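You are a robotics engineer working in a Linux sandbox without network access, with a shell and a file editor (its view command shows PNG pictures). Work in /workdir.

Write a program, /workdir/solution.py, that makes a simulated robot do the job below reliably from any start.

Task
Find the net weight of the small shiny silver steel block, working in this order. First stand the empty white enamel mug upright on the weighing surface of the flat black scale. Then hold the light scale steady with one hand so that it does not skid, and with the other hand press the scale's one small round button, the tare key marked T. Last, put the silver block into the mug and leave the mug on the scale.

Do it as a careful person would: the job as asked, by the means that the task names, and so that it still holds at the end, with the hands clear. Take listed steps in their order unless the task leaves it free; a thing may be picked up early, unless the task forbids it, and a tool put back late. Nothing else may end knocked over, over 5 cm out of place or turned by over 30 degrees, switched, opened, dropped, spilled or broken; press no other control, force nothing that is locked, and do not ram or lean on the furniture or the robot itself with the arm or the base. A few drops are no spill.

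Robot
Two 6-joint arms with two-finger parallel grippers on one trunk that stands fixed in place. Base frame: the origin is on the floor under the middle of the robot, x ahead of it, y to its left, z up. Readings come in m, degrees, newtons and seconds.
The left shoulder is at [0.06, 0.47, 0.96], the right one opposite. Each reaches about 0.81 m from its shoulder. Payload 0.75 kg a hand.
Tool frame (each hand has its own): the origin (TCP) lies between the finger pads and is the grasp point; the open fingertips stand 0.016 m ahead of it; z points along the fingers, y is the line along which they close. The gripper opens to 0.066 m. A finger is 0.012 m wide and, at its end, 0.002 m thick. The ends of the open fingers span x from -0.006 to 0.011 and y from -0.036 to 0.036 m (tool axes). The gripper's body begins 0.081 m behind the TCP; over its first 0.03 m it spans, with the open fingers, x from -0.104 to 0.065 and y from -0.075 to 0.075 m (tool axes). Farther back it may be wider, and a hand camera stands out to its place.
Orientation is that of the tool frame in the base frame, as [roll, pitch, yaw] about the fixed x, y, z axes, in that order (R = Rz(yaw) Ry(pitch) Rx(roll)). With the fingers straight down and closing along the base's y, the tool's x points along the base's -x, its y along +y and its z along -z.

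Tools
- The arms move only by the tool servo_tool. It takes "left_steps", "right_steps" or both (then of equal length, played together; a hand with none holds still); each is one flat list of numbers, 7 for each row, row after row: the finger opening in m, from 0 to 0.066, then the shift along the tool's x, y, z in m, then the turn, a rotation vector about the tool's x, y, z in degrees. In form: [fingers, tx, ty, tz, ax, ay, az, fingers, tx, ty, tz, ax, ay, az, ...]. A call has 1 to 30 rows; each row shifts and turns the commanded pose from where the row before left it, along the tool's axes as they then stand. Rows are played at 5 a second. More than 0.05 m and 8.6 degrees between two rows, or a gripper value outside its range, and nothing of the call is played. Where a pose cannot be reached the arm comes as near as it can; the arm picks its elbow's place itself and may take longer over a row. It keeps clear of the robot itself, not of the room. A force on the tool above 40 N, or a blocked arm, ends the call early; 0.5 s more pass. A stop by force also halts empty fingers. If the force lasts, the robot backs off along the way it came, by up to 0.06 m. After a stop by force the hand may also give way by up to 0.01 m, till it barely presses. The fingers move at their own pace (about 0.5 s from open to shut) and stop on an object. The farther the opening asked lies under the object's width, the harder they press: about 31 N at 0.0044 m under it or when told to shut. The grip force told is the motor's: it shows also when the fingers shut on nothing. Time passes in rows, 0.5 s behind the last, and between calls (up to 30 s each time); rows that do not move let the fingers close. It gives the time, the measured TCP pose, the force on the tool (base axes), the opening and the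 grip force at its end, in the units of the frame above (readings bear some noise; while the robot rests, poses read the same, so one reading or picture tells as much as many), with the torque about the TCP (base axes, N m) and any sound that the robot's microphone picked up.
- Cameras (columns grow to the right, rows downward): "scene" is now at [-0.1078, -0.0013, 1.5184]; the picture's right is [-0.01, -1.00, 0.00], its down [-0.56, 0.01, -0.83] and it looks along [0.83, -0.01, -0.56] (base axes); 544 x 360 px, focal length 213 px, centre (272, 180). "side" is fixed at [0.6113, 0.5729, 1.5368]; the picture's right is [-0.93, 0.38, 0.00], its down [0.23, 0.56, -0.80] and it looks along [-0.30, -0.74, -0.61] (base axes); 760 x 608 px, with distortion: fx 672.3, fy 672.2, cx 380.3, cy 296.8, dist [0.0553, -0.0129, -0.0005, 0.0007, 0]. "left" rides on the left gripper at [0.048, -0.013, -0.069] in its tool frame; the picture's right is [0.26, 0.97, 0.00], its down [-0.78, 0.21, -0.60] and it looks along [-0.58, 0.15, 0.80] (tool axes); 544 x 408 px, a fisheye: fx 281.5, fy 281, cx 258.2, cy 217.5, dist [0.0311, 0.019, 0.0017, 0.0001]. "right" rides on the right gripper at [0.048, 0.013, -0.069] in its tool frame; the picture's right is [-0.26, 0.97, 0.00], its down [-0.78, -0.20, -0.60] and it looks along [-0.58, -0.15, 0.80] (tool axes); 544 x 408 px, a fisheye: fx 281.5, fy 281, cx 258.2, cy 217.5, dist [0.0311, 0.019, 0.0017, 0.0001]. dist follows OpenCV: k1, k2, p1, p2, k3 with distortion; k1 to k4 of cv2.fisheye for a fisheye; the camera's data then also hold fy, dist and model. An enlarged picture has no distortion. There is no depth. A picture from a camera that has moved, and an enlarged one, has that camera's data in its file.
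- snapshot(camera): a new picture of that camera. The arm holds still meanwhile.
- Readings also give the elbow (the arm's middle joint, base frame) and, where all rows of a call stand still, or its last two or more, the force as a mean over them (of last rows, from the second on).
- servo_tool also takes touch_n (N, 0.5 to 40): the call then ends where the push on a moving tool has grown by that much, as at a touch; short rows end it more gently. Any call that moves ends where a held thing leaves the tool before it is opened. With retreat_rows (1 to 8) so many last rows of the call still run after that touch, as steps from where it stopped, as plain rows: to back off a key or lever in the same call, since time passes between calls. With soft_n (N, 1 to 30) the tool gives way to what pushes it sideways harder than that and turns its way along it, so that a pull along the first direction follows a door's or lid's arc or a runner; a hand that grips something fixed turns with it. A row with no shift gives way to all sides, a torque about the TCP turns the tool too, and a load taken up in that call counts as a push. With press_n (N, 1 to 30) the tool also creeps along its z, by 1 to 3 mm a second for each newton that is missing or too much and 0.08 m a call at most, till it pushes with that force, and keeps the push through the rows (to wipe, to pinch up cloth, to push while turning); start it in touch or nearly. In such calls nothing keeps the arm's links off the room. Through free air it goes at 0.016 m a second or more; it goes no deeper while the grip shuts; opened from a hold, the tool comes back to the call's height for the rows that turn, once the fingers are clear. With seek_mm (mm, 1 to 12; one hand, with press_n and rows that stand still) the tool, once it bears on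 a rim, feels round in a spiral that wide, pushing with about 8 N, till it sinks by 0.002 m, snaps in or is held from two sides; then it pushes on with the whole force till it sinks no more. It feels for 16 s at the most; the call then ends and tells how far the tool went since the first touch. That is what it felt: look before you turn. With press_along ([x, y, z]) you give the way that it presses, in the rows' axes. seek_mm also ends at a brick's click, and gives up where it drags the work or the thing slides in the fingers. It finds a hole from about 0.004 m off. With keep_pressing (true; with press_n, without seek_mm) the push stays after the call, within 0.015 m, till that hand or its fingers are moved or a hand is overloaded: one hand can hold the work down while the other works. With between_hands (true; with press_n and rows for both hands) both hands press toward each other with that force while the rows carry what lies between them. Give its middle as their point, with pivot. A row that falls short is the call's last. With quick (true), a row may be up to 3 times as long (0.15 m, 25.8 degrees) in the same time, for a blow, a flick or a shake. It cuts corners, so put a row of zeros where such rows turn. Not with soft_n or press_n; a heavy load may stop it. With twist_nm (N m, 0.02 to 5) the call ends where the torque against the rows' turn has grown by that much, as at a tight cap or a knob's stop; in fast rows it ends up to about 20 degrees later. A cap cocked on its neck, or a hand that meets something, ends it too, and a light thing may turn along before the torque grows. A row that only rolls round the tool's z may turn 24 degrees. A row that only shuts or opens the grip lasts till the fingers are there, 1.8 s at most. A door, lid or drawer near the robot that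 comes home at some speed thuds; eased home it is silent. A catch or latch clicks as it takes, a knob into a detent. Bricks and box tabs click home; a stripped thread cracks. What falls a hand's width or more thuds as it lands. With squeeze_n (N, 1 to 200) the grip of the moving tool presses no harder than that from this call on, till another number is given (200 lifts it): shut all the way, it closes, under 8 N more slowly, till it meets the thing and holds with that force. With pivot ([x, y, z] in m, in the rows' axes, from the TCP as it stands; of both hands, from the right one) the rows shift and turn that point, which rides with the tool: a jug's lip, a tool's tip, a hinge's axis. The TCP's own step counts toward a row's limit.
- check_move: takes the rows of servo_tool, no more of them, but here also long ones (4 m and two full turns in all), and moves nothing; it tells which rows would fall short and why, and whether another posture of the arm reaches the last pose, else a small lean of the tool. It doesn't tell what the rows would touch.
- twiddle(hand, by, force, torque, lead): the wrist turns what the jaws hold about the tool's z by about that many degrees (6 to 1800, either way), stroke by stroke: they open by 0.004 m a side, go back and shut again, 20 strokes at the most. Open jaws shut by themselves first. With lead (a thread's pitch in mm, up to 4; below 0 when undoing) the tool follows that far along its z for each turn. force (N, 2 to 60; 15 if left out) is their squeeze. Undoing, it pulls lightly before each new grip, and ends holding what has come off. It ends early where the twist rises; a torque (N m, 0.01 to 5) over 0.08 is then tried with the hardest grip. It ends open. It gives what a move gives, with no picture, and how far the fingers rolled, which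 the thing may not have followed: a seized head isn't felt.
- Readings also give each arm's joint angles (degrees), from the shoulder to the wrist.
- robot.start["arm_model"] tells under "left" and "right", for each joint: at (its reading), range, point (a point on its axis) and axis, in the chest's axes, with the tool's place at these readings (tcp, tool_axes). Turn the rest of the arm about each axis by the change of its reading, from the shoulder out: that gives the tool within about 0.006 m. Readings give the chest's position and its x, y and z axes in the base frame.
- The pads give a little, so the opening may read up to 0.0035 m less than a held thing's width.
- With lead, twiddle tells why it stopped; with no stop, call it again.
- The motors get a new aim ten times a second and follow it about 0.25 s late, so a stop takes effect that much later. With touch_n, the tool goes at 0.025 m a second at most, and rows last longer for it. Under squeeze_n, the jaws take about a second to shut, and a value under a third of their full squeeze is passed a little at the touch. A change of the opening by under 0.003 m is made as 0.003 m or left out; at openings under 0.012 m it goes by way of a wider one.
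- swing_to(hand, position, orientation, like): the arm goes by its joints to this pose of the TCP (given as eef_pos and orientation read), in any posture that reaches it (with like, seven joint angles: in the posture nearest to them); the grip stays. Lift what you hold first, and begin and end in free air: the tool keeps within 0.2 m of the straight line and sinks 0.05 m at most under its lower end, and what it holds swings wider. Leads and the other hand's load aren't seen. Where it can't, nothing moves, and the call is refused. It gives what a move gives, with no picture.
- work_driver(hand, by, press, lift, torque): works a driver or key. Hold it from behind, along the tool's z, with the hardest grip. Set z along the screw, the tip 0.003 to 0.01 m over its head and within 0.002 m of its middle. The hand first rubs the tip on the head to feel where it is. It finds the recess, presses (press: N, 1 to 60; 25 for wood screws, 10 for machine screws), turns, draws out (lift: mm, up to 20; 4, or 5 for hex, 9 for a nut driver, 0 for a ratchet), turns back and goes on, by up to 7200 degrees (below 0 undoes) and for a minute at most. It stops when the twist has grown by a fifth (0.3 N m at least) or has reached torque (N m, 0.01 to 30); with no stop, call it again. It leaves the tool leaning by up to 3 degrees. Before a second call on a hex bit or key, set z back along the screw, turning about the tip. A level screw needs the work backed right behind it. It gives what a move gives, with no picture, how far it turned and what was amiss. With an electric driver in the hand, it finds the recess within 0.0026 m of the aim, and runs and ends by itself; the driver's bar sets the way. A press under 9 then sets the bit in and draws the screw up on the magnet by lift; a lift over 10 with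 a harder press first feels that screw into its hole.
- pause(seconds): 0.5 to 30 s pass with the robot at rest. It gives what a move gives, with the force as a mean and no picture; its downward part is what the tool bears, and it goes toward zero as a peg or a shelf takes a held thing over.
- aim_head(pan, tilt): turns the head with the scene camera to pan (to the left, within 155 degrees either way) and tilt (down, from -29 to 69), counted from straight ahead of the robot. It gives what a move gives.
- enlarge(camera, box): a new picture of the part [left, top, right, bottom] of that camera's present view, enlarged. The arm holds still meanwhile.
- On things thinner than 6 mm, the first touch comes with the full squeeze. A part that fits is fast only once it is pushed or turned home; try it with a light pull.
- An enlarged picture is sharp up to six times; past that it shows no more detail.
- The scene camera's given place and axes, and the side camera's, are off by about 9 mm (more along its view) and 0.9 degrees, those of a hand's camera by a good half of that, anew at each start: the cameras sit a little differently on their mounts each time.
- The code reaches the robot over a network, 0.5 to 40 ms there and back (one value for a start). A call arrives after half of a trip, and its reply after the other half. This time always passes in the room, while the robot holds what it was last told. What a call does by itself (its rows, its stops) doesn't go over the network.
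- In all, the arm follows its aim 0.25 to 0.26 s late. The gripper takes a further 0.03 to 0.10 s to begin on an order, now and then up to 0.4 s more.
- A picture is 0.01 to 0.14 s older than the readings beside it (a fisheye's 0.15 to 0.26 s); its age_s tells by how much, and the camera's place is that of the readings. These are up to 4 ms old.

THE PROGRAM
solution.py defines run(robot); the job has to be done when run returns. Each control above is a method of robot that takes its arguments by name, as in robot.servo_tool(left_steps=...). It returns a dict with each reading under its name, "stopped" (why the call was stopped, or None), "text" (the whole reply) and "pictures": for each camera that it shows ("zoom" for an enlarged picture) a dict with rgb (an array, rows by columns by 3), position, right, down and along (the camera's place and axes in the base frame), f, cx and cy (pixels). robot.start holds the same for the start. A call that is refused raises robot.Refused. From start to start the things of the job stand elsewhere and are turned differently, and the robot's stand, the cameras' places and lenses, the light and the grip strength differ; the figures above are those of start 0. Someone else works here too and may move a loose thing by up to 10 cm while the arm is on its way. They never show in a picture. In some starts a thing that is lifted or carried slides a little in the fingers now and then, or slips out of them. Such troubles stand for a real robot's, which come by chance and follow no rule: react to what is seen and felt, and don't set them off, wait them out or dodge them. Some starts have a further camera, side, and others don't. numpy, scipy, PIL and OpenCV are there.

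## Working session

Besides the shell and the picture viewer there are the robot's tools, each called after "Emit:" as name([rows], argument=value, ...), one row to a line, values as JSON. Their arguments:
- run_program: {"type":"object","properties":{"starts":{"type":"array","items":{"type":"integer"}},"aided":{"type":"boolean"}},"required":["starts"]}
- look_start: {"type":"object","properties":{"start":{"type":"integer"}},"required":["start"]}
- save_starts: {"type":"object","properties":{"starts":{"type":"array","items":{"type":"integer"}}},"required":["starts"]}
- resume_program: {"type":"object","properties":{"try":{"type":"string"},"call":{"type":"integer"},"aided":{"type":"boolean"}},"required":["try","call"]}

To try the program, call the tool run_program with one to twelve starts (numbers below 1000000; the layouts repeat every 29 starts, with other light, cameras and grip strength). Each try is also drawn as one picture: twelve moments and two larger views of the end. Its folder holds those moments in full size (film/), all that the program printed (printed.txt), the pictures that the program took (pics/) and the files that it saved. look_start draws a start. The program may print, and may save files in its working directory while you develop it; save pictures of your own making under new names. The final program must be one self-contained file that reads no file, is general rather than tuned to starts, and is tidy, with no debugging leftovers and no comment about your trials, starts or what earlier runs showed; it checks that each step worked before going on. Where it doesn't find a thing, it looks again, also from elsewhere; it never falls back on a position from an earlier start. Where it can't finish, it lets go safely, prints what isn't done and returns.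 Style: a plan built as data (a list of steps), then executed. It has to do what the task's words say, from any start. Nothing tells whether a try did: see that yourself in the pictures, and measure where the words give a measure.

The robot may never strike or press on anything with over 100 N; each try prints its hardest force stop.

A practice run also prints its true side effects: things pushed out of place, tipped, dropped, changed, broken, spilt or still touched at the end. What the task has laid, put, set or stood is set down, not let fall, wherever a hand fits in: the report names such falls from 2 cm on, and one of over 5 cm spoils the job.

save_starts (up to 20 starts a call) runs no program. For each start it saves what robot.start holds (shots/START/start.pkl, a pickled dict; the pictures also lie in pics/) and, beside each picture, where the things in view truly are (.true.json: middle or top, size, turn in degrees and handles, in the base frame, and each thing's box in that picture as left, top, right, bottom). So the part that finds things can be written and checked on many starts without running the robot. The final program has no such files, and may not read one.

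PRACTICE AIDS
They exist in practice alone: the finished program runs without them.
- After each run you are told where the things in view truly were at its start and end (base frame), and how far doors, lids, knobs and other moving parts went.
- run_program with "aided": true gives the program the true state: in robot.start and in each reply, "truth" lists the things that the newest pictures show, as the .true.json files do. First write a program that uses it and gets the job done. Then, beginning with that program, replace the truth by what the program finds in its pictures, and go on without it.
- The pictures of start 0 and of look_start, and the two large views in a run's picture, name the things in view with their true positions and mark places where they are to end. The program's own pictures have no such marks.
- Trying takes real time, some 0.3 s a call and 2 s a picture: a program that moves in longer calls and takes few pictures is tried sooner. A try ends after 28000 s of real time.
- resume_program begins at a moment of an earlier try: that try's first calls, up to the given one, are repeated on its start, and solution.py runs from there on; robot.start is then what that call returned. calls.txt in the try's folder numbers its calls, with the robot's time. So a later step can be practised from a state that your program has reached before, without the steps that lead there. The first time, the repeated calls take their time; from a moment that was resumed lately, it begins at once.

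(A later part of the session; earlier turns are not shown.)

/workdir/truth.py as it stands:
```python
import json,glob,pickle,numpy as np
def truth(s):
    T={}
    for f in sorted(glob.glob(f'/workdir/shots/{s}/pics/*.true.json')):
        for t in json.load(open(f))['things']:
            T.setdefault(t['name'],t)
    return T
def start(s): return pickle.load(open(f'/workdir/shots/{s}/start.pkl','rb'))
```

View /tmp/m_scene_0.png

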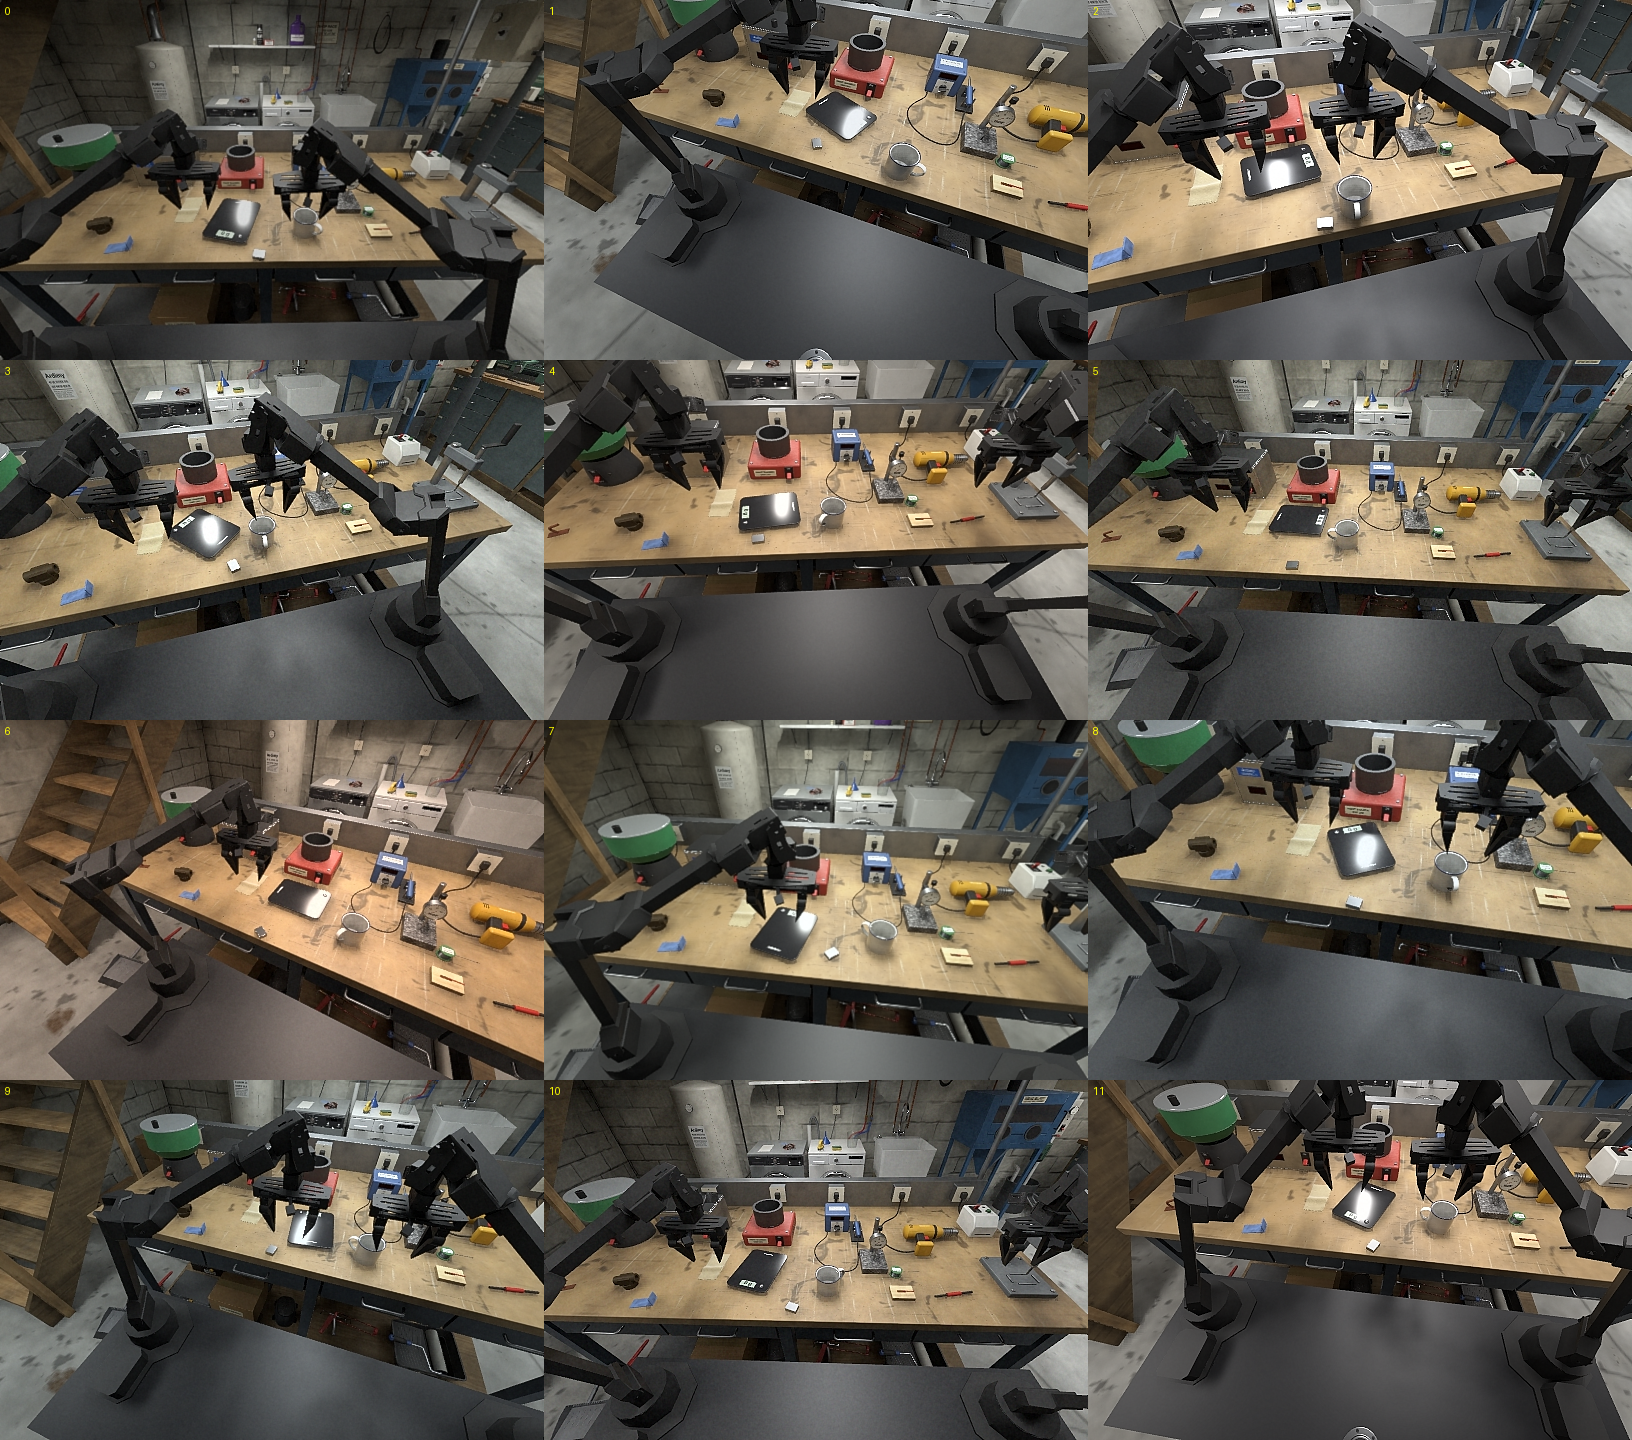

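```bash
cd /workdir; python3 -c "
from PIL import Image, ImageDraw
ims=[Image.open(f'/workdir/shots/{s}/pics/000_side.png') for s in (1,2,5,9)]
W=Image.new('RGB',(760*2,608*2))
for i,im in enumerate(ims): W.paste(im,(760*(i%2),608*(i//2)))
W.save('/tmp/a.png')
ims=[Image.open(f'/workdir/shots/{s}/pics/000_{c}.png') for s,c in ((1,'left'),(2,'left'),(2,'right'),(3,'left'),(3,'right'),(4,'left'),(5,'left'),(8,'left'),(8,'right'))]
W=Image.new('RGB',(544*3,408*3))
for i,im in enumerate(ims): W.paste(im,(544*(i%3),408*(i//3)))
W.save('/tmp/b.png')
"
```

```text
(no output)
```

View /tmp/a.png

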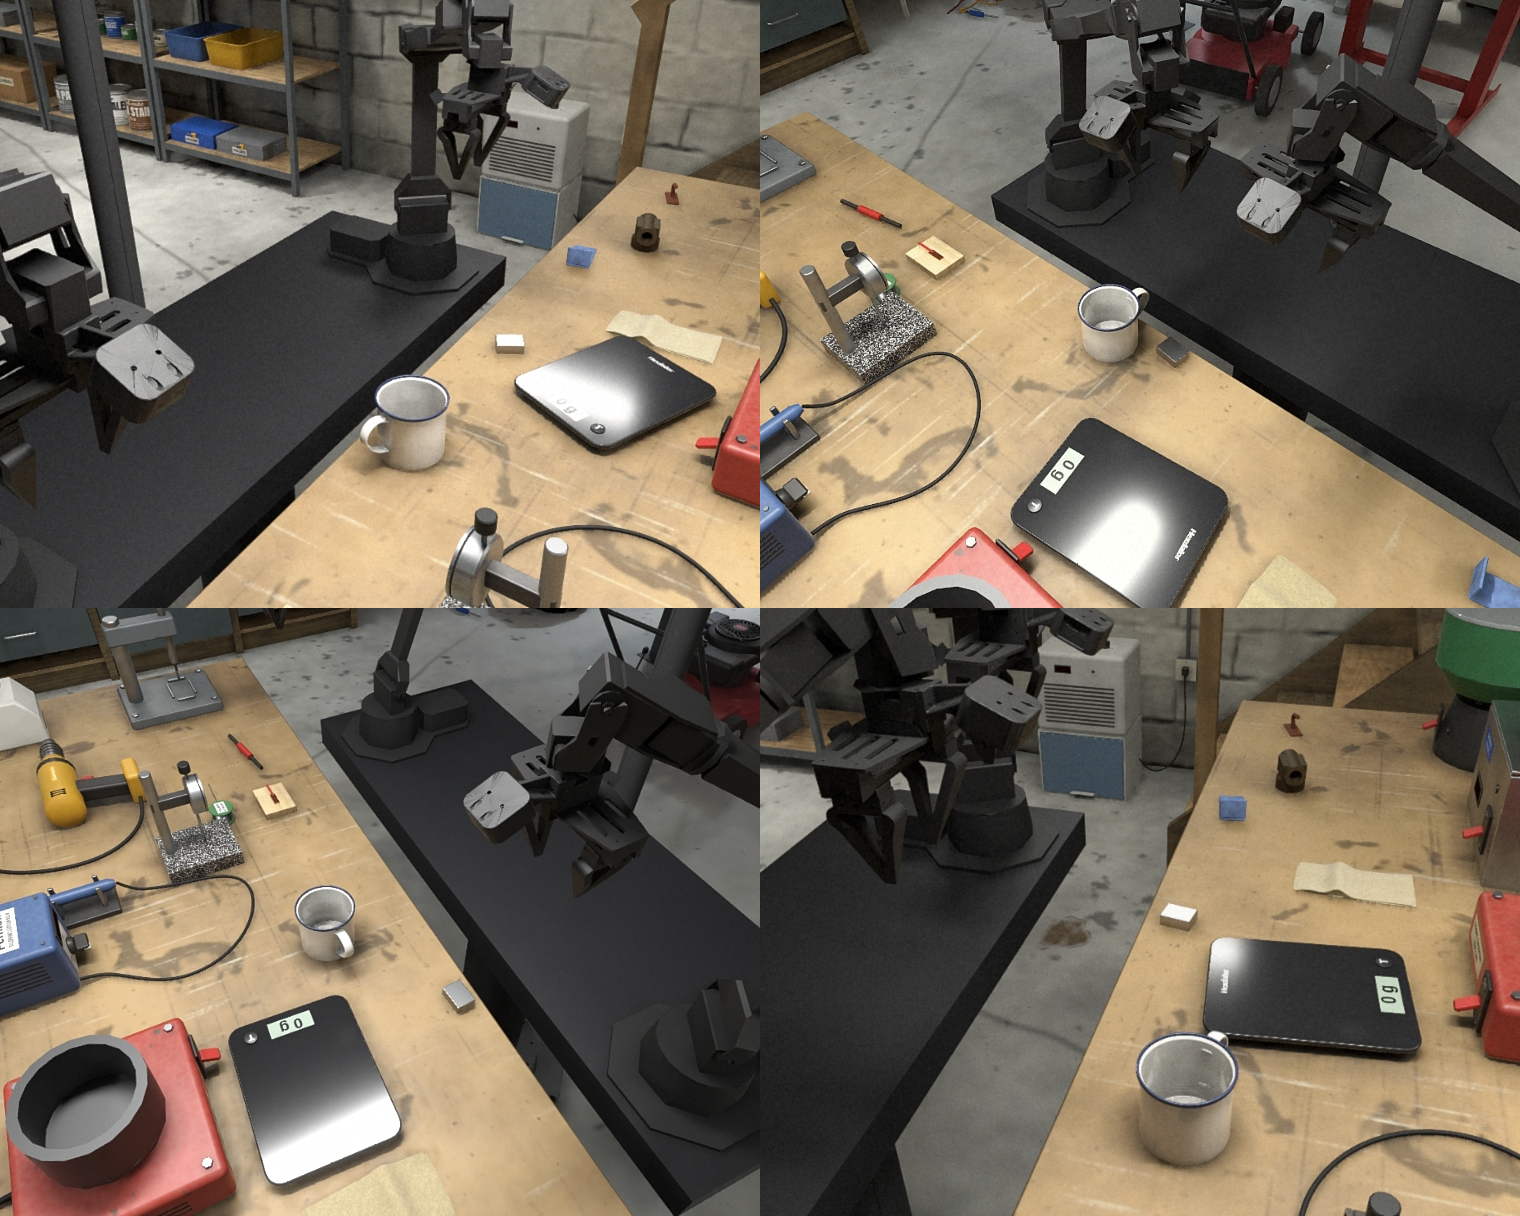

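View /tmp/b.png

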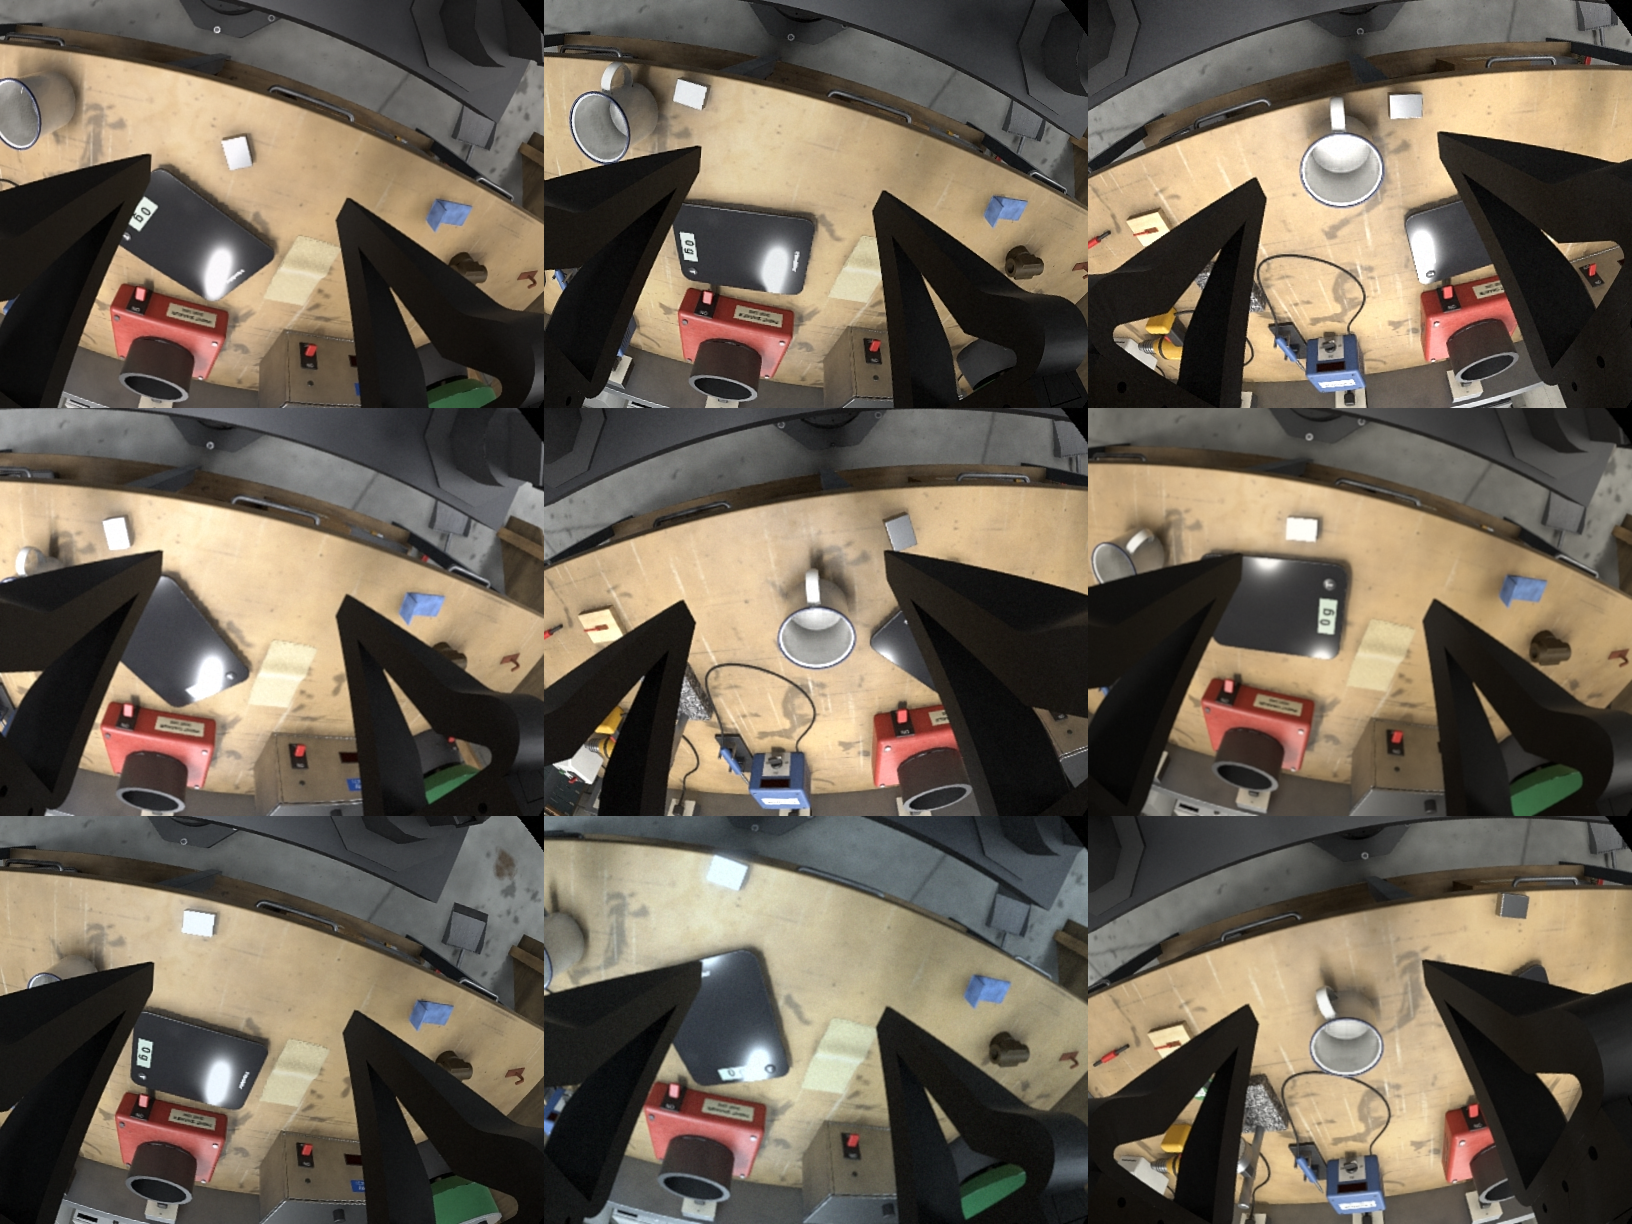

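```bash
cd /workdir; cat > kin.py <<'E'
import numpy as np
from scipy.spatial.transform import Rotation as Rot
def rv(v): return Rot.from_rotvec(v).as_matrix()
def rpy(o): return Rot.from_euler('xyz',o,degrees=True).as_matrix()
def zero_model(m,chest=np.array([0,0,.96])):
    at=np.radians(m['at']); P=np.array(m['point'])+chest; A=np.array(m['axis'],float); tcp=np.array(m['tcp'])+chest; R=np.array(m['tool_axes']).T
    P=P.copy()
    for i in range(7):
        if np.linalg.norm(A[i])<.5: continue
        M=rv(-at[i]*A[i]/np.linalg.norm(A[i]))
        for j in range(i+1,7):
            P[j]=P[i]+M@(P[j]-P[i]); A[j]=M@A[j]
        tcp=P[i]+M@(tcp-P[i]); R=M@R
    return P,A,tcp,R
if __name__=='__main__':
    from truth import *
    np.set_printoptions(precision=4,suppress=True)
    for s in (0,1):
      for h in ('left','right'):
        m=start(s)['arm_model'][h]
        P,A,t,R=zero_model(m); print(h,m['at']); print(np.hstack([P,A])); print(t,R)
E
python3 kin.py; python3 -c "
from truth import *
for s in range(0,40,3):
    S=start(s)
    print(s,[(c,p['rgb'].shape[:2],p['f'],p['cx'],p['cy'],p.get('dist')) for c,p in S['pictures'].items() if c in('left','scene')], S['chest position'],S['chest axes'][0])
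"
```

```text
left [49.99, 11.46, 0.0, 54.23, 0.03, 115.03, 49.88]
[[ 0.06    0.47    0.912   0.      0.     -1.    ]
 [ 0.06    0.47    0.96   -0.      1.      0.    ]
 [ 0.06    0.47    0.96    0.      0.      0.    ]
 [ 0.1196  0.47    1.26   -0.      1.      0.    ]
 [ 0.1196  0.47    1.46    0.      0.     -1.    ]
 [ 0.1196  0.47    1.56   -0.0001  1.     -0.    ]
 [ 0.1196  0.47    1.6647 -0.     -0.     -1.    ]]
[0.1195 0.47   1.7597] [[ 1.      0.0006 -0.0008]
 [-0.0006  1.      0.    ]
 [ 0.0008 -0.0001  1.    ]]
right [60.05, 21.47, 0.0, 38.8, 0.05, 120.38, 59.91]
[[ 0.06   -0.47    0.9119  0.      0.      1.    ]
 [ 0.06   -0.47    0.96   -0.0001  1.      0.    ]
 [ 0.06   -0.47    0.96    0.      0.      0.    ]
 [ 0.1195 -0.47    1.26   -0.0001  1.      0.    ]
 [ 0.1195 -0.47    1.46   -0.     -0.      1.    ]
 [ 0.1195 -0.47    1.56    0.      1.      0.    ]
 [ 0.1195 -0.47    1.6648 -0.0001  0.      1.    ]]
[ 0.1194 -0.47    1.7599] [[ 1.     -0.0008 -0.0009]
 [ 0.0008  1.      0.    ]
 [ 0.0009 -0.      1.    ]]
left [48.88, -1.56, 0.01, 71.02, -0.01, 111.19, 48.83]
[[ 0.06    0.47    0.912   0.      0.     -1.    ]
 [ 0.06    0.47    0.96   -0.0001  1.      0.    ]
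 [ 0.06    0.47    0.96    0.      0.      0.    ]
 [ 0.1196  0.47    1.26   -0.0001  1.     -0.    ]
 [ 0.1196  0.47    1.46    0.     -0.     -1.    ]
 [ 0.1195  0.47    1.56    0.      1.      0.    ]
 [ 0.1195  0.47    1.6648  0.0001 -0.     -1.    ]]
[0.1194 0.47   1.7598] [[ 1.      0.0009 -0.0009]
 [-0.0009  1.      0.    ]
 [ 0.0009 -0.      1.    ]]
right [-0.1, -19.25, 0.0, 90.69, 0.05, 108.93, 0.13]
[[ 0.06   -0.47    0.9119  0.      0.      1.    ]
 [ 0.06   -0.47    0.96    0.0001  1.      0.    ]
 [ 0.06   -0.47    0.96    0.      0.      0.    ]
 [ 0.1196 -0.47    1.26    0.0001  1.     -0.    ]
 [ 0.1196 -0.47    1.46    0.      0.      1.    ]
 [ 0.1196 -0.47    1.56    0.0001  1.      0.0001]
 [ 0.1197 -0.4701  1.6647 -0.0001 -0.0001  1.    ]]
[ 0.1195 -0.47    1.7597] [[ 1.     -0.0006 -0.0009]
 [ 0.0006  1.     -0.0001]
 [ 0.0008  0.0001  1.    ]]
0 [('scene', (360, 544), 212.8, 272.0, 180.0, None), ('left', (408, 544), 281.5, 258.2, 217.5, array([0.0311, 0.019 , 0.0017, 0.0001]))] [-0.0, 0.0001, 0.96] [1.0, 0.0004, 0.0]
3 [('scene', (360, 544), 227.4, 272.0, 180.0, None), ('left', (408, 544), 281.5, 258.2, 217.5, array([0.0311, 0.019 , 0.0017, 0.0001]))] [0.0, -0.0001, 0.9601] [1.0, 0.0004, 0.0]
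6 [('scene', (360, 544), 223.1, 272.0, 180.0, None), ('left', (408, 544), 281.5, 258.2, 217.5, array([0.0311, 0.019 , 0.0017, 0.0001]))] [-0.0001, 0.0002, 0.96] [1.0, 0.0, 0.0]
9 [('scene', (360, 544), 226.8, 272.0, 180.0, None), ('left', (408, 544), 281.5, 258.2, 217.5, array([0.0311, 0.019 , 0.0017, 0.0001]))] [0.0002, -0.0002, 0.96] [1.0, 0.0004, 0.0]
12 [('scene', (360, 544), 266.8, 272.0, 180.0, None), ('left', (408, 544), 281.5, 258.2, 217.5, array([0.0311, 0.019 , 0.0017, 0.0001]))] [0.0001, 0.0001, 0.96] [1.0, 0.0, 0.0]
15 [('scene', (360, 544), 276.8, 272.0, 180.0, None), ('left', (408, 544), 281.5, 258.2, 217.5, array([0.0311, 0.019 , 0.0017, 0.0001]))] [-0.0002, 0.0002, 0.96] [1.0, 0.0, 0.0]
18 [('scene', (360, 544), 244.0, 272.0, 180.0, None), ('left', (408, 544), 281.5, 258.2, 217.5, array([0.0311, 0.019 , 0.0017, 0.0001]))] [0.0001, -0.0001, 0.9598] [1.0, 0.0, 0.0]
21 [('scene', (360, 544), 229.6, 272.0, 180.0, None), ('left', (408, 544), 281.5, 258.2, 217.5, array([0.0311, 0.019 , 0.0017, 0.0001]))] [-0.0001, 0.0001, 0.96] [1.0, 0.0004, 0.0]
24 [('scene', (360, 544), 274.5, 272.0, 180.0, None), ('left', (408, 544), 281.5, 258.2, 217.5, array([0.0311, 0.019 , 0.0017, 0.0001]))] [0.0001, 0.0, 0.96] [1.0, 0.0, 0.0]
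27 [('scene', (360, 544), 223.5, 272.0, 180.0, None), ('left', (408, 544), 281.5, 258.2, 217.5, array([0.0311, 0.019 , 0.0017, 0.0001]))] [0.0001, -0.0, 0.96] [1.0, 0.0004, 0.0]
30 [('scene', (360, 544), 272.6, 272.0, 180.0, None), ('left', (408, 544), 281.5, 258.2, 217.5, array([0.0311, 0.019 , 0.0017, 0.0001]))] [-0.0001, -0.0001, 0.96] [1.0, 0.0, 0.0]
33 [('scene', (360, 544), 216.5, 272.0, 180.0, None), ('left', (408, 544), 281.5, 258.2, 217.5, array([0.0311, 0.019 , 0.0017, 0.0001]))] [0.0001, -0.0001, 0.96] [1.0, 0.0, 0.0]
36 [('scene', (360, 544), 266.2, 272.0, 180.0, None), ('left', (408, 544), 281.5, 258.2, 217.5, array([0.0311, 0.019 , 0.0017, 0.0001]))] [0.0001, -0.0, 0.9601] [1.0, 0.0, 0.0]
39 [('scene', (360, 544), 271.1, 272.0, 180.0, None), ('left', (408, 544), 281.5, 258.2, 217.5, array([0.0311, 0.019 , 0.0017, 0.0001]))] [-0.0002, -0.0001, 0.96] [1.0, 0.0, 0.0]
```

```bash
cd /workdir; cat > explib.py <<'E'
import numpy as np, pickle, time, os
from scipy.spatial.transform import Rotation as Rot
def rv(v): return Rot.from_rotvec(v).as_matrix()
def rpy(o): return Rot.from_euler('xyz',o,degrees=True).as_matrix()
def to_rpy(R): return [float(x) for x in Rot.from_matrix(R).as_euler('xyz',degrees=True)]
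SH={'left':np.array([.06,.47,.96]),'right':np.array([.06,-.47,.96])}
def toolR(az,tilt,roll=0):
    az,tilt,roll=np.radians([az,tilt,roll])
    return rv([0,0,az])@rv([0,-tilt,0])@np.diag([-1.,1,-1])@rv([0,0,roll])
def azim(h,p):
    d=np.array(p)-SH[h]; return np.degrees(np.arctan2(d[1],d[0]))
class X:
    def __init__(s,robot):
        s.r=robot; s.last=robot.start; s.log=[]; s.w={'left':.066,'right':.066}
    def call(s,name,tag='',**k):
        r=getattr(s.r,name)(**k)
        s.log.append((name,tag,k,r))
        if 'left_eef_pos' in r: s.last=r
        return r
    def pose(s,h): return np.array(s.last[h+'_eef_pos']),rpy(s.last[h+'_orientation'])
    def rows(s,h,p,R=None,w=None,step=.03,astep=7,hold=0):
        p0,R0=s.pose(h)
        if R is None: R=R0
        if w is not None: s.w[h]=w
        dp=np.array(p)-p0; dr=Rot.from_matrix(R0.T@R).as_rotvec()
        n=int(max(1,np.ceil(np.linalg.norm(dp)/step),np.ceil(np.degrees(np.linalg.norm(dr))/astep)))
        out=[];Rc=R0
        for i in range(n):
            out.append([s.w[h],*(Rc.T@dp/n),*np.degrees(dr/n)]); Rc=Rc@rv(dr/n)
        out+=[[s.w[h],0,0,0,0,0,0]]*hold
        return out
    def move(s,h,p,R=None,w=None,step=.03,astep=7,hold=0,tag='',**k):
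        rows=s.rows(h,p,R,w,step,astep,hold)
        for i in range(0,len(rows),30):
            r=s.call('servo_tool',tag,**{h+'_steps':[float(x) for row in rows[i:i+30] for x in row]},**k)
            if r['stopped']: break
        s.show(h,tag,p,R)
        return r
    def show(s,h,tag='',p=None,R=None):
        r=s.last; q,Q=s.pose(h)
        e='' if p is None else ' err '+str(np.round((q-p)*1000,1))
        if R is not None: e+=' '+str(np.round(np.degrees(Rot.from_matrix(Q@R.T).as_rotvec()),1))
        print(len(s.log),tag,h,'t',r['t'],r[h+'_eef_pos'],e,'F',r[h+'_wrist_force'],'w',r[h+'_width'],r[h+'_gripper_force'],'stop',r['stopped'],list(r.get('pictures',{})))
    def save(s): pickle.dump(s.log,open('log.pkl','wb'))
E
cat > e1.py <<'E'
def run(robot):
    x=X(robot)
    print(os.getcwd(), os.path.exists('/workdir/kin.py'))
    for i in range(3):
        r=x.call('servo_tool',left_steps=[.066,0,0,0,0,0,0]); x.show('left','zero')
    print(r['text']); print(r.keys())
    r=x.call('servo_tool',left_steps=[.066,0,0,-.03,0,0,0]); x.show('left','up')
    r=x.call('servo_tool',left_steps=[.066,0,0,.03,0,0,0]); x.show('left','down')
    x.move('right',[.3,-.47,1.16],toolR(0,0),tag='park')
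    x.move('left',[.3,.47,1.16],toolR(0,0),tag='park')
    r=x.call('aim_head',pan=3,tilt=47); print(r['text'],list(r['pictures']))
    r=x.call('snapshot',camera='scene'); print(r['text'])
    r=x.call('enlarge',camera='scene',box=[182,120,362,240]); print(r['text'],{k:(v if k!='rgb' else v.shape) for k,v in r['pictures']['zoom'].items()})
    r=x.call('enlarge',camera='scene',box=[212,140,302,200]); print(r['text'],{k:(v if k!='rgb' else v.shape) for k,v in r['pictures']['zoom'].items()})
    for p,t in (([.40,.2,1.15],0),([.45,.18,1.08],10),([.42,.1,1.0],10),([.42,.1,.96],20)):
        x.move('left',p,toolR(azim('left',p),t),tag='look')
        r=x.call('snapshot','look',camera='left')
    r=x.call('enlarge',camera='left',box=[172,100,372,250]); print(r['text'],{k:(v if k!='rgb' else v.shape) for k,v in r['pictures']['zoom'].items()})
    x.move('left',[.42,.1,.96],toolR(azim('left',p),20),w=0,hold=3,tag='shut')
    r=x.call('snapshot','look',camera='left')
    x.move('left',[.42,.1,.96],toolR(azim('left',p),20),w=0.03,hold=3,tag='half')
    r=x.call('snapshot','look',camera='left')
    x.save()
E
cat explib.py e1.py > solution.py
```

```text
(no output)
```

Emit:
run_program(starts=[0], aided=true)

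```text
start 0: the program ran to its end; ended at 19 s after 24 calls; force stops 0; side effects: none; picture: runs/003_start0/film.png
truly, at the start (base frame, m): enamel mug middle [0.449, -0.153, 0.94], turned -136.0 degrees; parts scale pan top [0.532, 0.12, 0.918], turned -103.0 degrees; parts scale middle [0.515, 0.124, 0.909], turned -103.0 degrees; parts scale tare button middle [0.419, 0.09, 0.919], slid to -0.0 (shut 0.0, open 0.002); steel spacer block middle [0.351, 0.02, 0.907], turned -100.0 degrees; finishing rag middle [0.583, 0.314, 0.902], its own corners [[0.663, 0.279, 0.901], [0.659, 0.279, 0.903], [0.51, 0.281, 0.901], [0.507, 0.284, 0.901]], 55% lying open; powder coated bracket middle [0.39, 0.5, 0.917], turned 100.0 degrees; dial gauge plunger middle [0.6, -0.34, 1.054], slid to -0.0 (shut 0.0, open 0.03)
truly, at the end (base frame, m): enamel mug middle [0.449, -0.153, 0.94], turned -136.0 degrees; parts scale pan top [0.532, 0.12, 0.918], turned -103.0 degrees; parts scale middle [0.515, 0.124, 0.909], turned -103.0 degrees; parts scale tare button middle [0.419, 0.09, 0.919], slid to -0.0 (shut 0.0, open 0.002); steel spacer block middle [0.351, 0.02, 0.907], turned -100.0 degrees; tape drawer middle [0.526, 0.253, 0.765], slid to 0.0 (shut 0.0, open 0.328); finishing rag middle [0.583, 0.314, 0.902], its own corners [[0.663, 0.279, 0.901], [0.659, 0.279, 0.903], [0.51, 0.281, 0.901], [0.507, 0.284, 0.901]], 55% lying open; paint shaker switch middle [0.704, 0.06, 0.929], turned to -0.0 degrees (shut 0.0, open 50.0); tinned lug on a board middle [0.45, -0.42, 0.911], turned -90.0 degrees; wire splice with sleeve middle [0.45, -0.6, 0.907], turned 100.0 degrees; dial gauge plunger middle [0.6, -0.34, 1.054], slid to -0.0 (shut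 0.0, open 0.03); solder spool middle [0.55, -0.452, 0.914], turned -90.0 degrees; soldering iron lead middle [0.674, -0.194, 0.906]; powder coated bracket middle [0.39, 0.5, 0.917], turned 100.0 degrees; dial gauge stand middle [0.613, -0.34, 0.995], turned -90.0 degrees; paint shaker middle [0.822, 0.12, 0.935], turned -90.0 degrees
truly, parts that move: parts scale tare button slides from 0 (shut) to 2 (open) mm: -0 at the start, -0 to -0 on the way, -0 at the end; dial gauge plunger slides from 0 (shut) to 30 (open) mm: -0 at the start, -0 to -0 on the way, -0 at the end; tapper spindle slides from 0 (shut) to 12 (open) mm: 0 at the start, 0 to 0 on the way, 0 at the end; paint shaker switch turns from 0 (shut) to 50 (open) degrees: -0 at the start, -0 to -0 on the way, -0 at the end; tape drawer slides from 0 (shut) to 328 (open) mm: 0 at the start, 0 to 0 on the way, 0 at the end; ultrasonic cleaner switch turns from 0 (shut) to 50 (open) degrees: -0 at the start, -0 to -0 on the way, -0 at the end; paint shaker cradle turns from -40 (shut) to 40 (open) degrees: -40 at the start, -40 to -40 on the way, -40 at the end
1613]  err [1.5 2.4 1.3] [-1.3 -0.5  0.1] F [12.0, 0.0, 9.9] w 0.066 0.1 stop None []
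t: 10.6
left_eef_pos: [0.3012, 0.473, 1.1609]
left_orientation: [-178.6, 0.5, -179.8]
left_wrist_force: [11.0, -0.6, 9.1]
left_torque: [0.05, -0.17, 0.07]
left_width: 0.066
left_gripper_force: 0.1
left_joint angles: [-1.9, -19.5, 0.0, 90.4, 1.4, 108.6, -1.3]
left_elbow: [0.0161, 0.469, 1.2629]
right_eef_pos: [0.3013, -0.4729, 1.1566]
right_orientation: [179.0, -0.8, 179.8]
right_wrist_force: [6.0, 0.9, 5.4]
right_torque: [-0.08, 0.32, -0.07]
right_width: 0.066
right_gripper_force: 0.0
right_joint angles: [-1.5, -18.9, 0.0, 90.8, 1.0, 109.0, -1.0]
right_elbow: [0.0191, -0.469, 1.2631]
chest position: [-0.0, 0.0001, 0.96]
chest axes: [[1.0, 0.0, 0.0], [0.0, 1.0, 0.0], [0.0, 0.0, 1.0]]
head pan, tilt: [3.0, 47.0] []
taken
3.00 times; it has an f, cx and cy of its own {'position': array([-0.1188,  0.0046,  1.4968]), 'right': array([ 0.0521, -0.9986,  0.    ]), 'down': array([-0.7306, -0.0381, -0.6817]), 'along': array([ 0.6808,  0.0355, -0.7316]), 'f': 638.5, 'cx': 272.0, 'cy': 180.0, 'age_s': 0.029, 'rgb': (360, 544, 3)}
6.00 times; it has an f, cx and cy of its own {'position': array([-0.1188,  0.0046,  1.4968]), 'right': array([ 0.0521, -0.9986,  0.    ]), 'down': array([-0.7306, -0.0381, -0.6817]), 'along': array([ 0.6808,  0.0355, -0.7316]), 'f': 1276.9, 'cx': 362.0, 'cy': 240.0, 'age_s': 0.049, 'rgb': (360, 544, 3)}
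12 look left t 13.2 [0.3938, 0.2028, 1.1525]  err [-6.2  2.8  2.5] [ 0.3 -0.2  0.4] F [-14.6, 12.5, -14.9] w 0.066 0.1 stop None []
14 look left t 14.5 [0.4498, 0.1756, 1.0841]  err [-0.2 -4.4  4.1] [-0.  -0.4 -0.5] F [3.7, -3.9, 8.1] w 0.066 0.1 stop None []
16 look left t 15.9 [0.4219, 0.1037, 0.9988]  err [ 1.9  3.7 -1.2] [-0.1 -0.1  0.4] F [4.0, -4.5, 8.4] w 0.066 0.0 stop None []
18 look left t 16.8 [0.419, 0.0995, 0.9395]  err [ -1.   -0.5 -20.5] [ 1.7  1.7 -0.3] F [15.2, -15.7, 0.0] w 0.066 0.0 stop None []
2.47 times; it has an f, cx and cy of its own {'position': array([0.3635, 0.1371, 0.9895]), 'right': array([ 0.528 ,  0.8456, -0.0788]), 'down': array([ 0.5352, -0.2593,  0.8039]), 'along': array([ 0.6594, -0.4667, -0.5894]), 'f': 694.6, 'cx': 231.3, 'cy': 391.1, 'age_s': 0.165, 'rgb': (544, 544, 3)}
21 shut left t 18.1 [0.4196, 0.0995, 0.9581]  err [-0.4 -0.5 -1.9] [-0.  -0.1  0. ] F [10.7, -12.3, -0.7] w 0.0 22.4 stop None []
23 half left t 19.4 [0.4191, 0.1, 0.9589]  err [-0.9  0.  -1.1] [0.2 0.1 0. ] F [-3.6, 2.0, -8.3] w 0.03 0.0 stop None []
```

```bash
cd /workdir; ls -R runs/003_start0 | head -60; head -42 runs/003_start0/printed.txt; cat runs/003_start0/calls.txt | cut -c1-200
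```

```text
runs/003_start0:
calls.txt
film
film.png
log.pkl
pics
printed.txt
solution.py

runs/003_start0/film:
00_0s.png
01_0s.png
02_7s.png
03_7s.png
04_7s.png
05_11s.png
06_11s.png
07_16s.png
08_16s.png
09_16s.png
10_19s.png
11_19s.png

runs/003_start0/pics:
000_left.json
000_left.png
000_right.json
000_right.png
000_scene.json
000_scene.png
000_side.json
000_side.png
010_scene.json
010_scene.png
011_zoom.json
011_zoom.png
012_zoom.json
012_zoom.png
014_left.json
014_left.png
016_left.json
016_left.png
019_left.json
019_left.png
021_left.json
021_left.png
022_zoom.json
022_zoom.png
024_left.json
024_left.png
026_left.json
026_left.png
/workdir/runs/003_start0 True
1 zero left t 0.8 [0.3095, 0.1718, 1.1661]  F [-2.5, 2.2, -3.3] w 0.066 0.2 stop None []
2 zero left t 1.5 [0.3096, 0.1718, 1.1661]  F [-1.8, 2.6, -3.5] w 0.066 0.1 stop None []
3 zero left t 2.2 [0.3096, 0.1718, 1.1661]  F [-2.7, 1.7, -3.5] w 0.066 0.1 stop None []
t: 2.2
left_eef_pos: [0.3096, 0.1718, 1.1661]
left_orientation: [179.6, -0.6, 179.9]
left_wrist_force: [-2.7, 1.7, -3.5]
left_mean force: [-2.77, 2.36, -3.57]
left_torque: [-0.09, -0.15, 0.05]
left_width: 0.066
left_gripper_force: 0.1
left_joint angles: [49.9, 11.5, 0.0, 54.2, 0.2, 115.0, 49.9]
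left_elbow: [0.136, 0.3799, 1.2421]
right_eef_pos: [0.2713, -0.1031, 1.1665]
right_orientation: [-179.5, -0.3, -179.9]
right_wrist_force: [-1.6, -2.7, -3.1]
right_mean force: [-1.94, -2.1, -3.07]
right_torque: [0.07, -0.12, -0.07]
right_width: 0.066
right_gripper_force: 0.2
right_joint angles: [60.0, 21.5, 0.0, 38.8, 0.1, 120.4, 59.9]
right_elbow: [0.1429, -0.3271, 1.2171]
left joints allow a turn about the tool's z of: [220.0, -120.0]
chest position: [-0.0, 0.0001, 0.96]
chest axes: [[1.0, 0.0, 0.0], [0.0, 1.0, 0.0], [0.0, 0.0, 1.0]]
head pan, tilt: [-0.8, 33.9]
dict_keys(['stopped', 'text', 't', 'left_eef_pos', 'left_orientation', 'left_wrist_force', 'left_mean force', 'left_torque', 'left_width', 'left_gripper_force', 'left_joint angles', 'left_elbow', 'right_eef_pos', 'right_orientation', 'right_wrist_force', 'right_mean force', 'right_torque', 'right_width', 'right_gripper_force', 'right_joint angles', 'right_elbow', "left joints allow a turn about the tool's z of", 'chest position', 'chest axes', 'head pan, tilt', 'truth', 'pictures'])
4 up left t 2.9 [0.3089, 0.173, 1.1977]  F [-14.0, 15.8, -20.6] w 0.066 0.0 stop None []
5 down left t 3.6 [0.3125, 0.1685, 1.1593]  F [14.7, -17.6, 14.7] w 0.066 0.0 stop None []
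6 park right t 6.7 [0.3015, -0.4716, 1.1568]  err [ 1.5 -1.6 -3.2] [ 0.7  0.9 -0. ] F [8.4, 0.2, 6.8] w 0.066 0.1 stop None []
7 park left t 9.4 [0.3015, 0.4724, 1.1613]  err [1.5 2.4 1.3] [-1.3 -0.5  0.1] F [12.0, 0.0, 9.9] w 0.066 0.1 stop None []
t: 10.6
left_eef_pos: [0.3012, 0.473, 1.1609]
left_orientation: [-178.6, 0.5, -179.8]
left_wrist_force: [11.0, -0.6, 9.1]
left_torque: [0.05, -0.17, 0.07]
left_width: 0.066
left_gripper_force: 0.1
left_joint angles: [-1.9, -19.5, 0.0, 90.4, 1.4, 108.6, -1.3]
left_elbow: [0.0161, 0.469, 1.2629]
right_eef_pos: [0.3013, -0.4729, 1.1566]
1 0.8 s servo_tool
2 1.5 s servo_tool
3 2.2 s servo_tool
4 2.9 s servo_tool
5 3.6 s servo_tool
6 6.7 s servo_tool
7 9.4 s servo_tool
8 10.6 s aim_head
9 10.6 s snapshot
10 10.6 s enlarge
11 10.6 s enlarge
12 13.2 s servo_tool
13 13.2 s snapshot
14 14.5 s servo_tool
15 14.5 s snapshot
16 15.9 s servo_tool
17 15.9 s snapshot
18 16.8 s servo_tool
19 16.8 s snapshot
20 16.8 s enlarge
21 18.1 s servo_tool
22 18.1 s snapshot
23 19.4 s servo_tool
24 19.4 s snapshot
```

View /workdir/runs/003_start0/film.png

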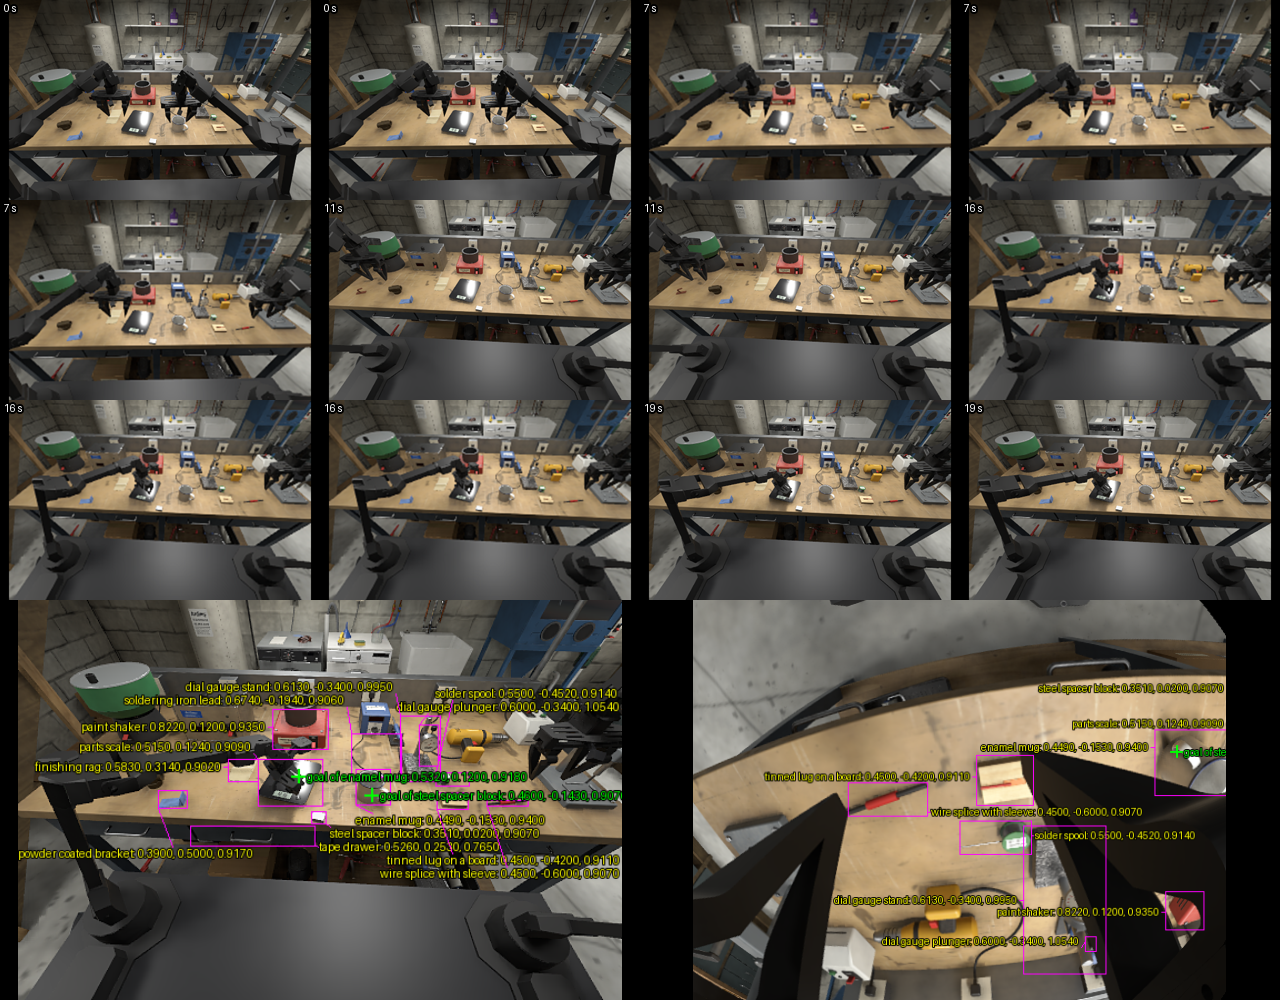

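```bash
cd /workdir; cat > mont.py <<'E'
import sys
from PIL import Image, ImageDraw
def mont(files,out,cols=3,scale=1,labels=None):
    ims=[Image.open(f).convert('RGB') if isinstance(f,str) else Image.fromarray(f) for f in files]
    if scale!=1: ims=[im.resize((int(im.width*scale),int(im.height*scale)),Image.LANCZOS) for im in ims]
    w=max(i.width for i in ims); h=max(i.height for i in ims)
    W=Image.new('RGB',(w*min(cols,len(ims)),h*((len(ims)+cols-1)//cols)))
    for i,im in enumerate(ims):
        l=labels[i] if labels else (files[i].split('/')[-1] if isinstance(files[i],str) else str(i))
        ImageDraw.Draw(im).text((4,4),str(l),fill=(255,255,0),stroke_width=1,stroke_fill=(0,0,0))
        W.paste(im,(w*(i%cols),h*(i//cols)))
    W.save(out)
if __name__=='__main__': mont(sys.argv[3:],sys.argv[1],int(sys.argv[2]))
E
cd runs/003_start0/pics; python3 ../../../mont.py /tmp/a.png 3 011_zoom.png 012_zoom.png 014_left.png 016_left.png 019_left.png 021_left.png 024_left.png 026_left.png 022_zoom.png
```

```text
(no output)
```

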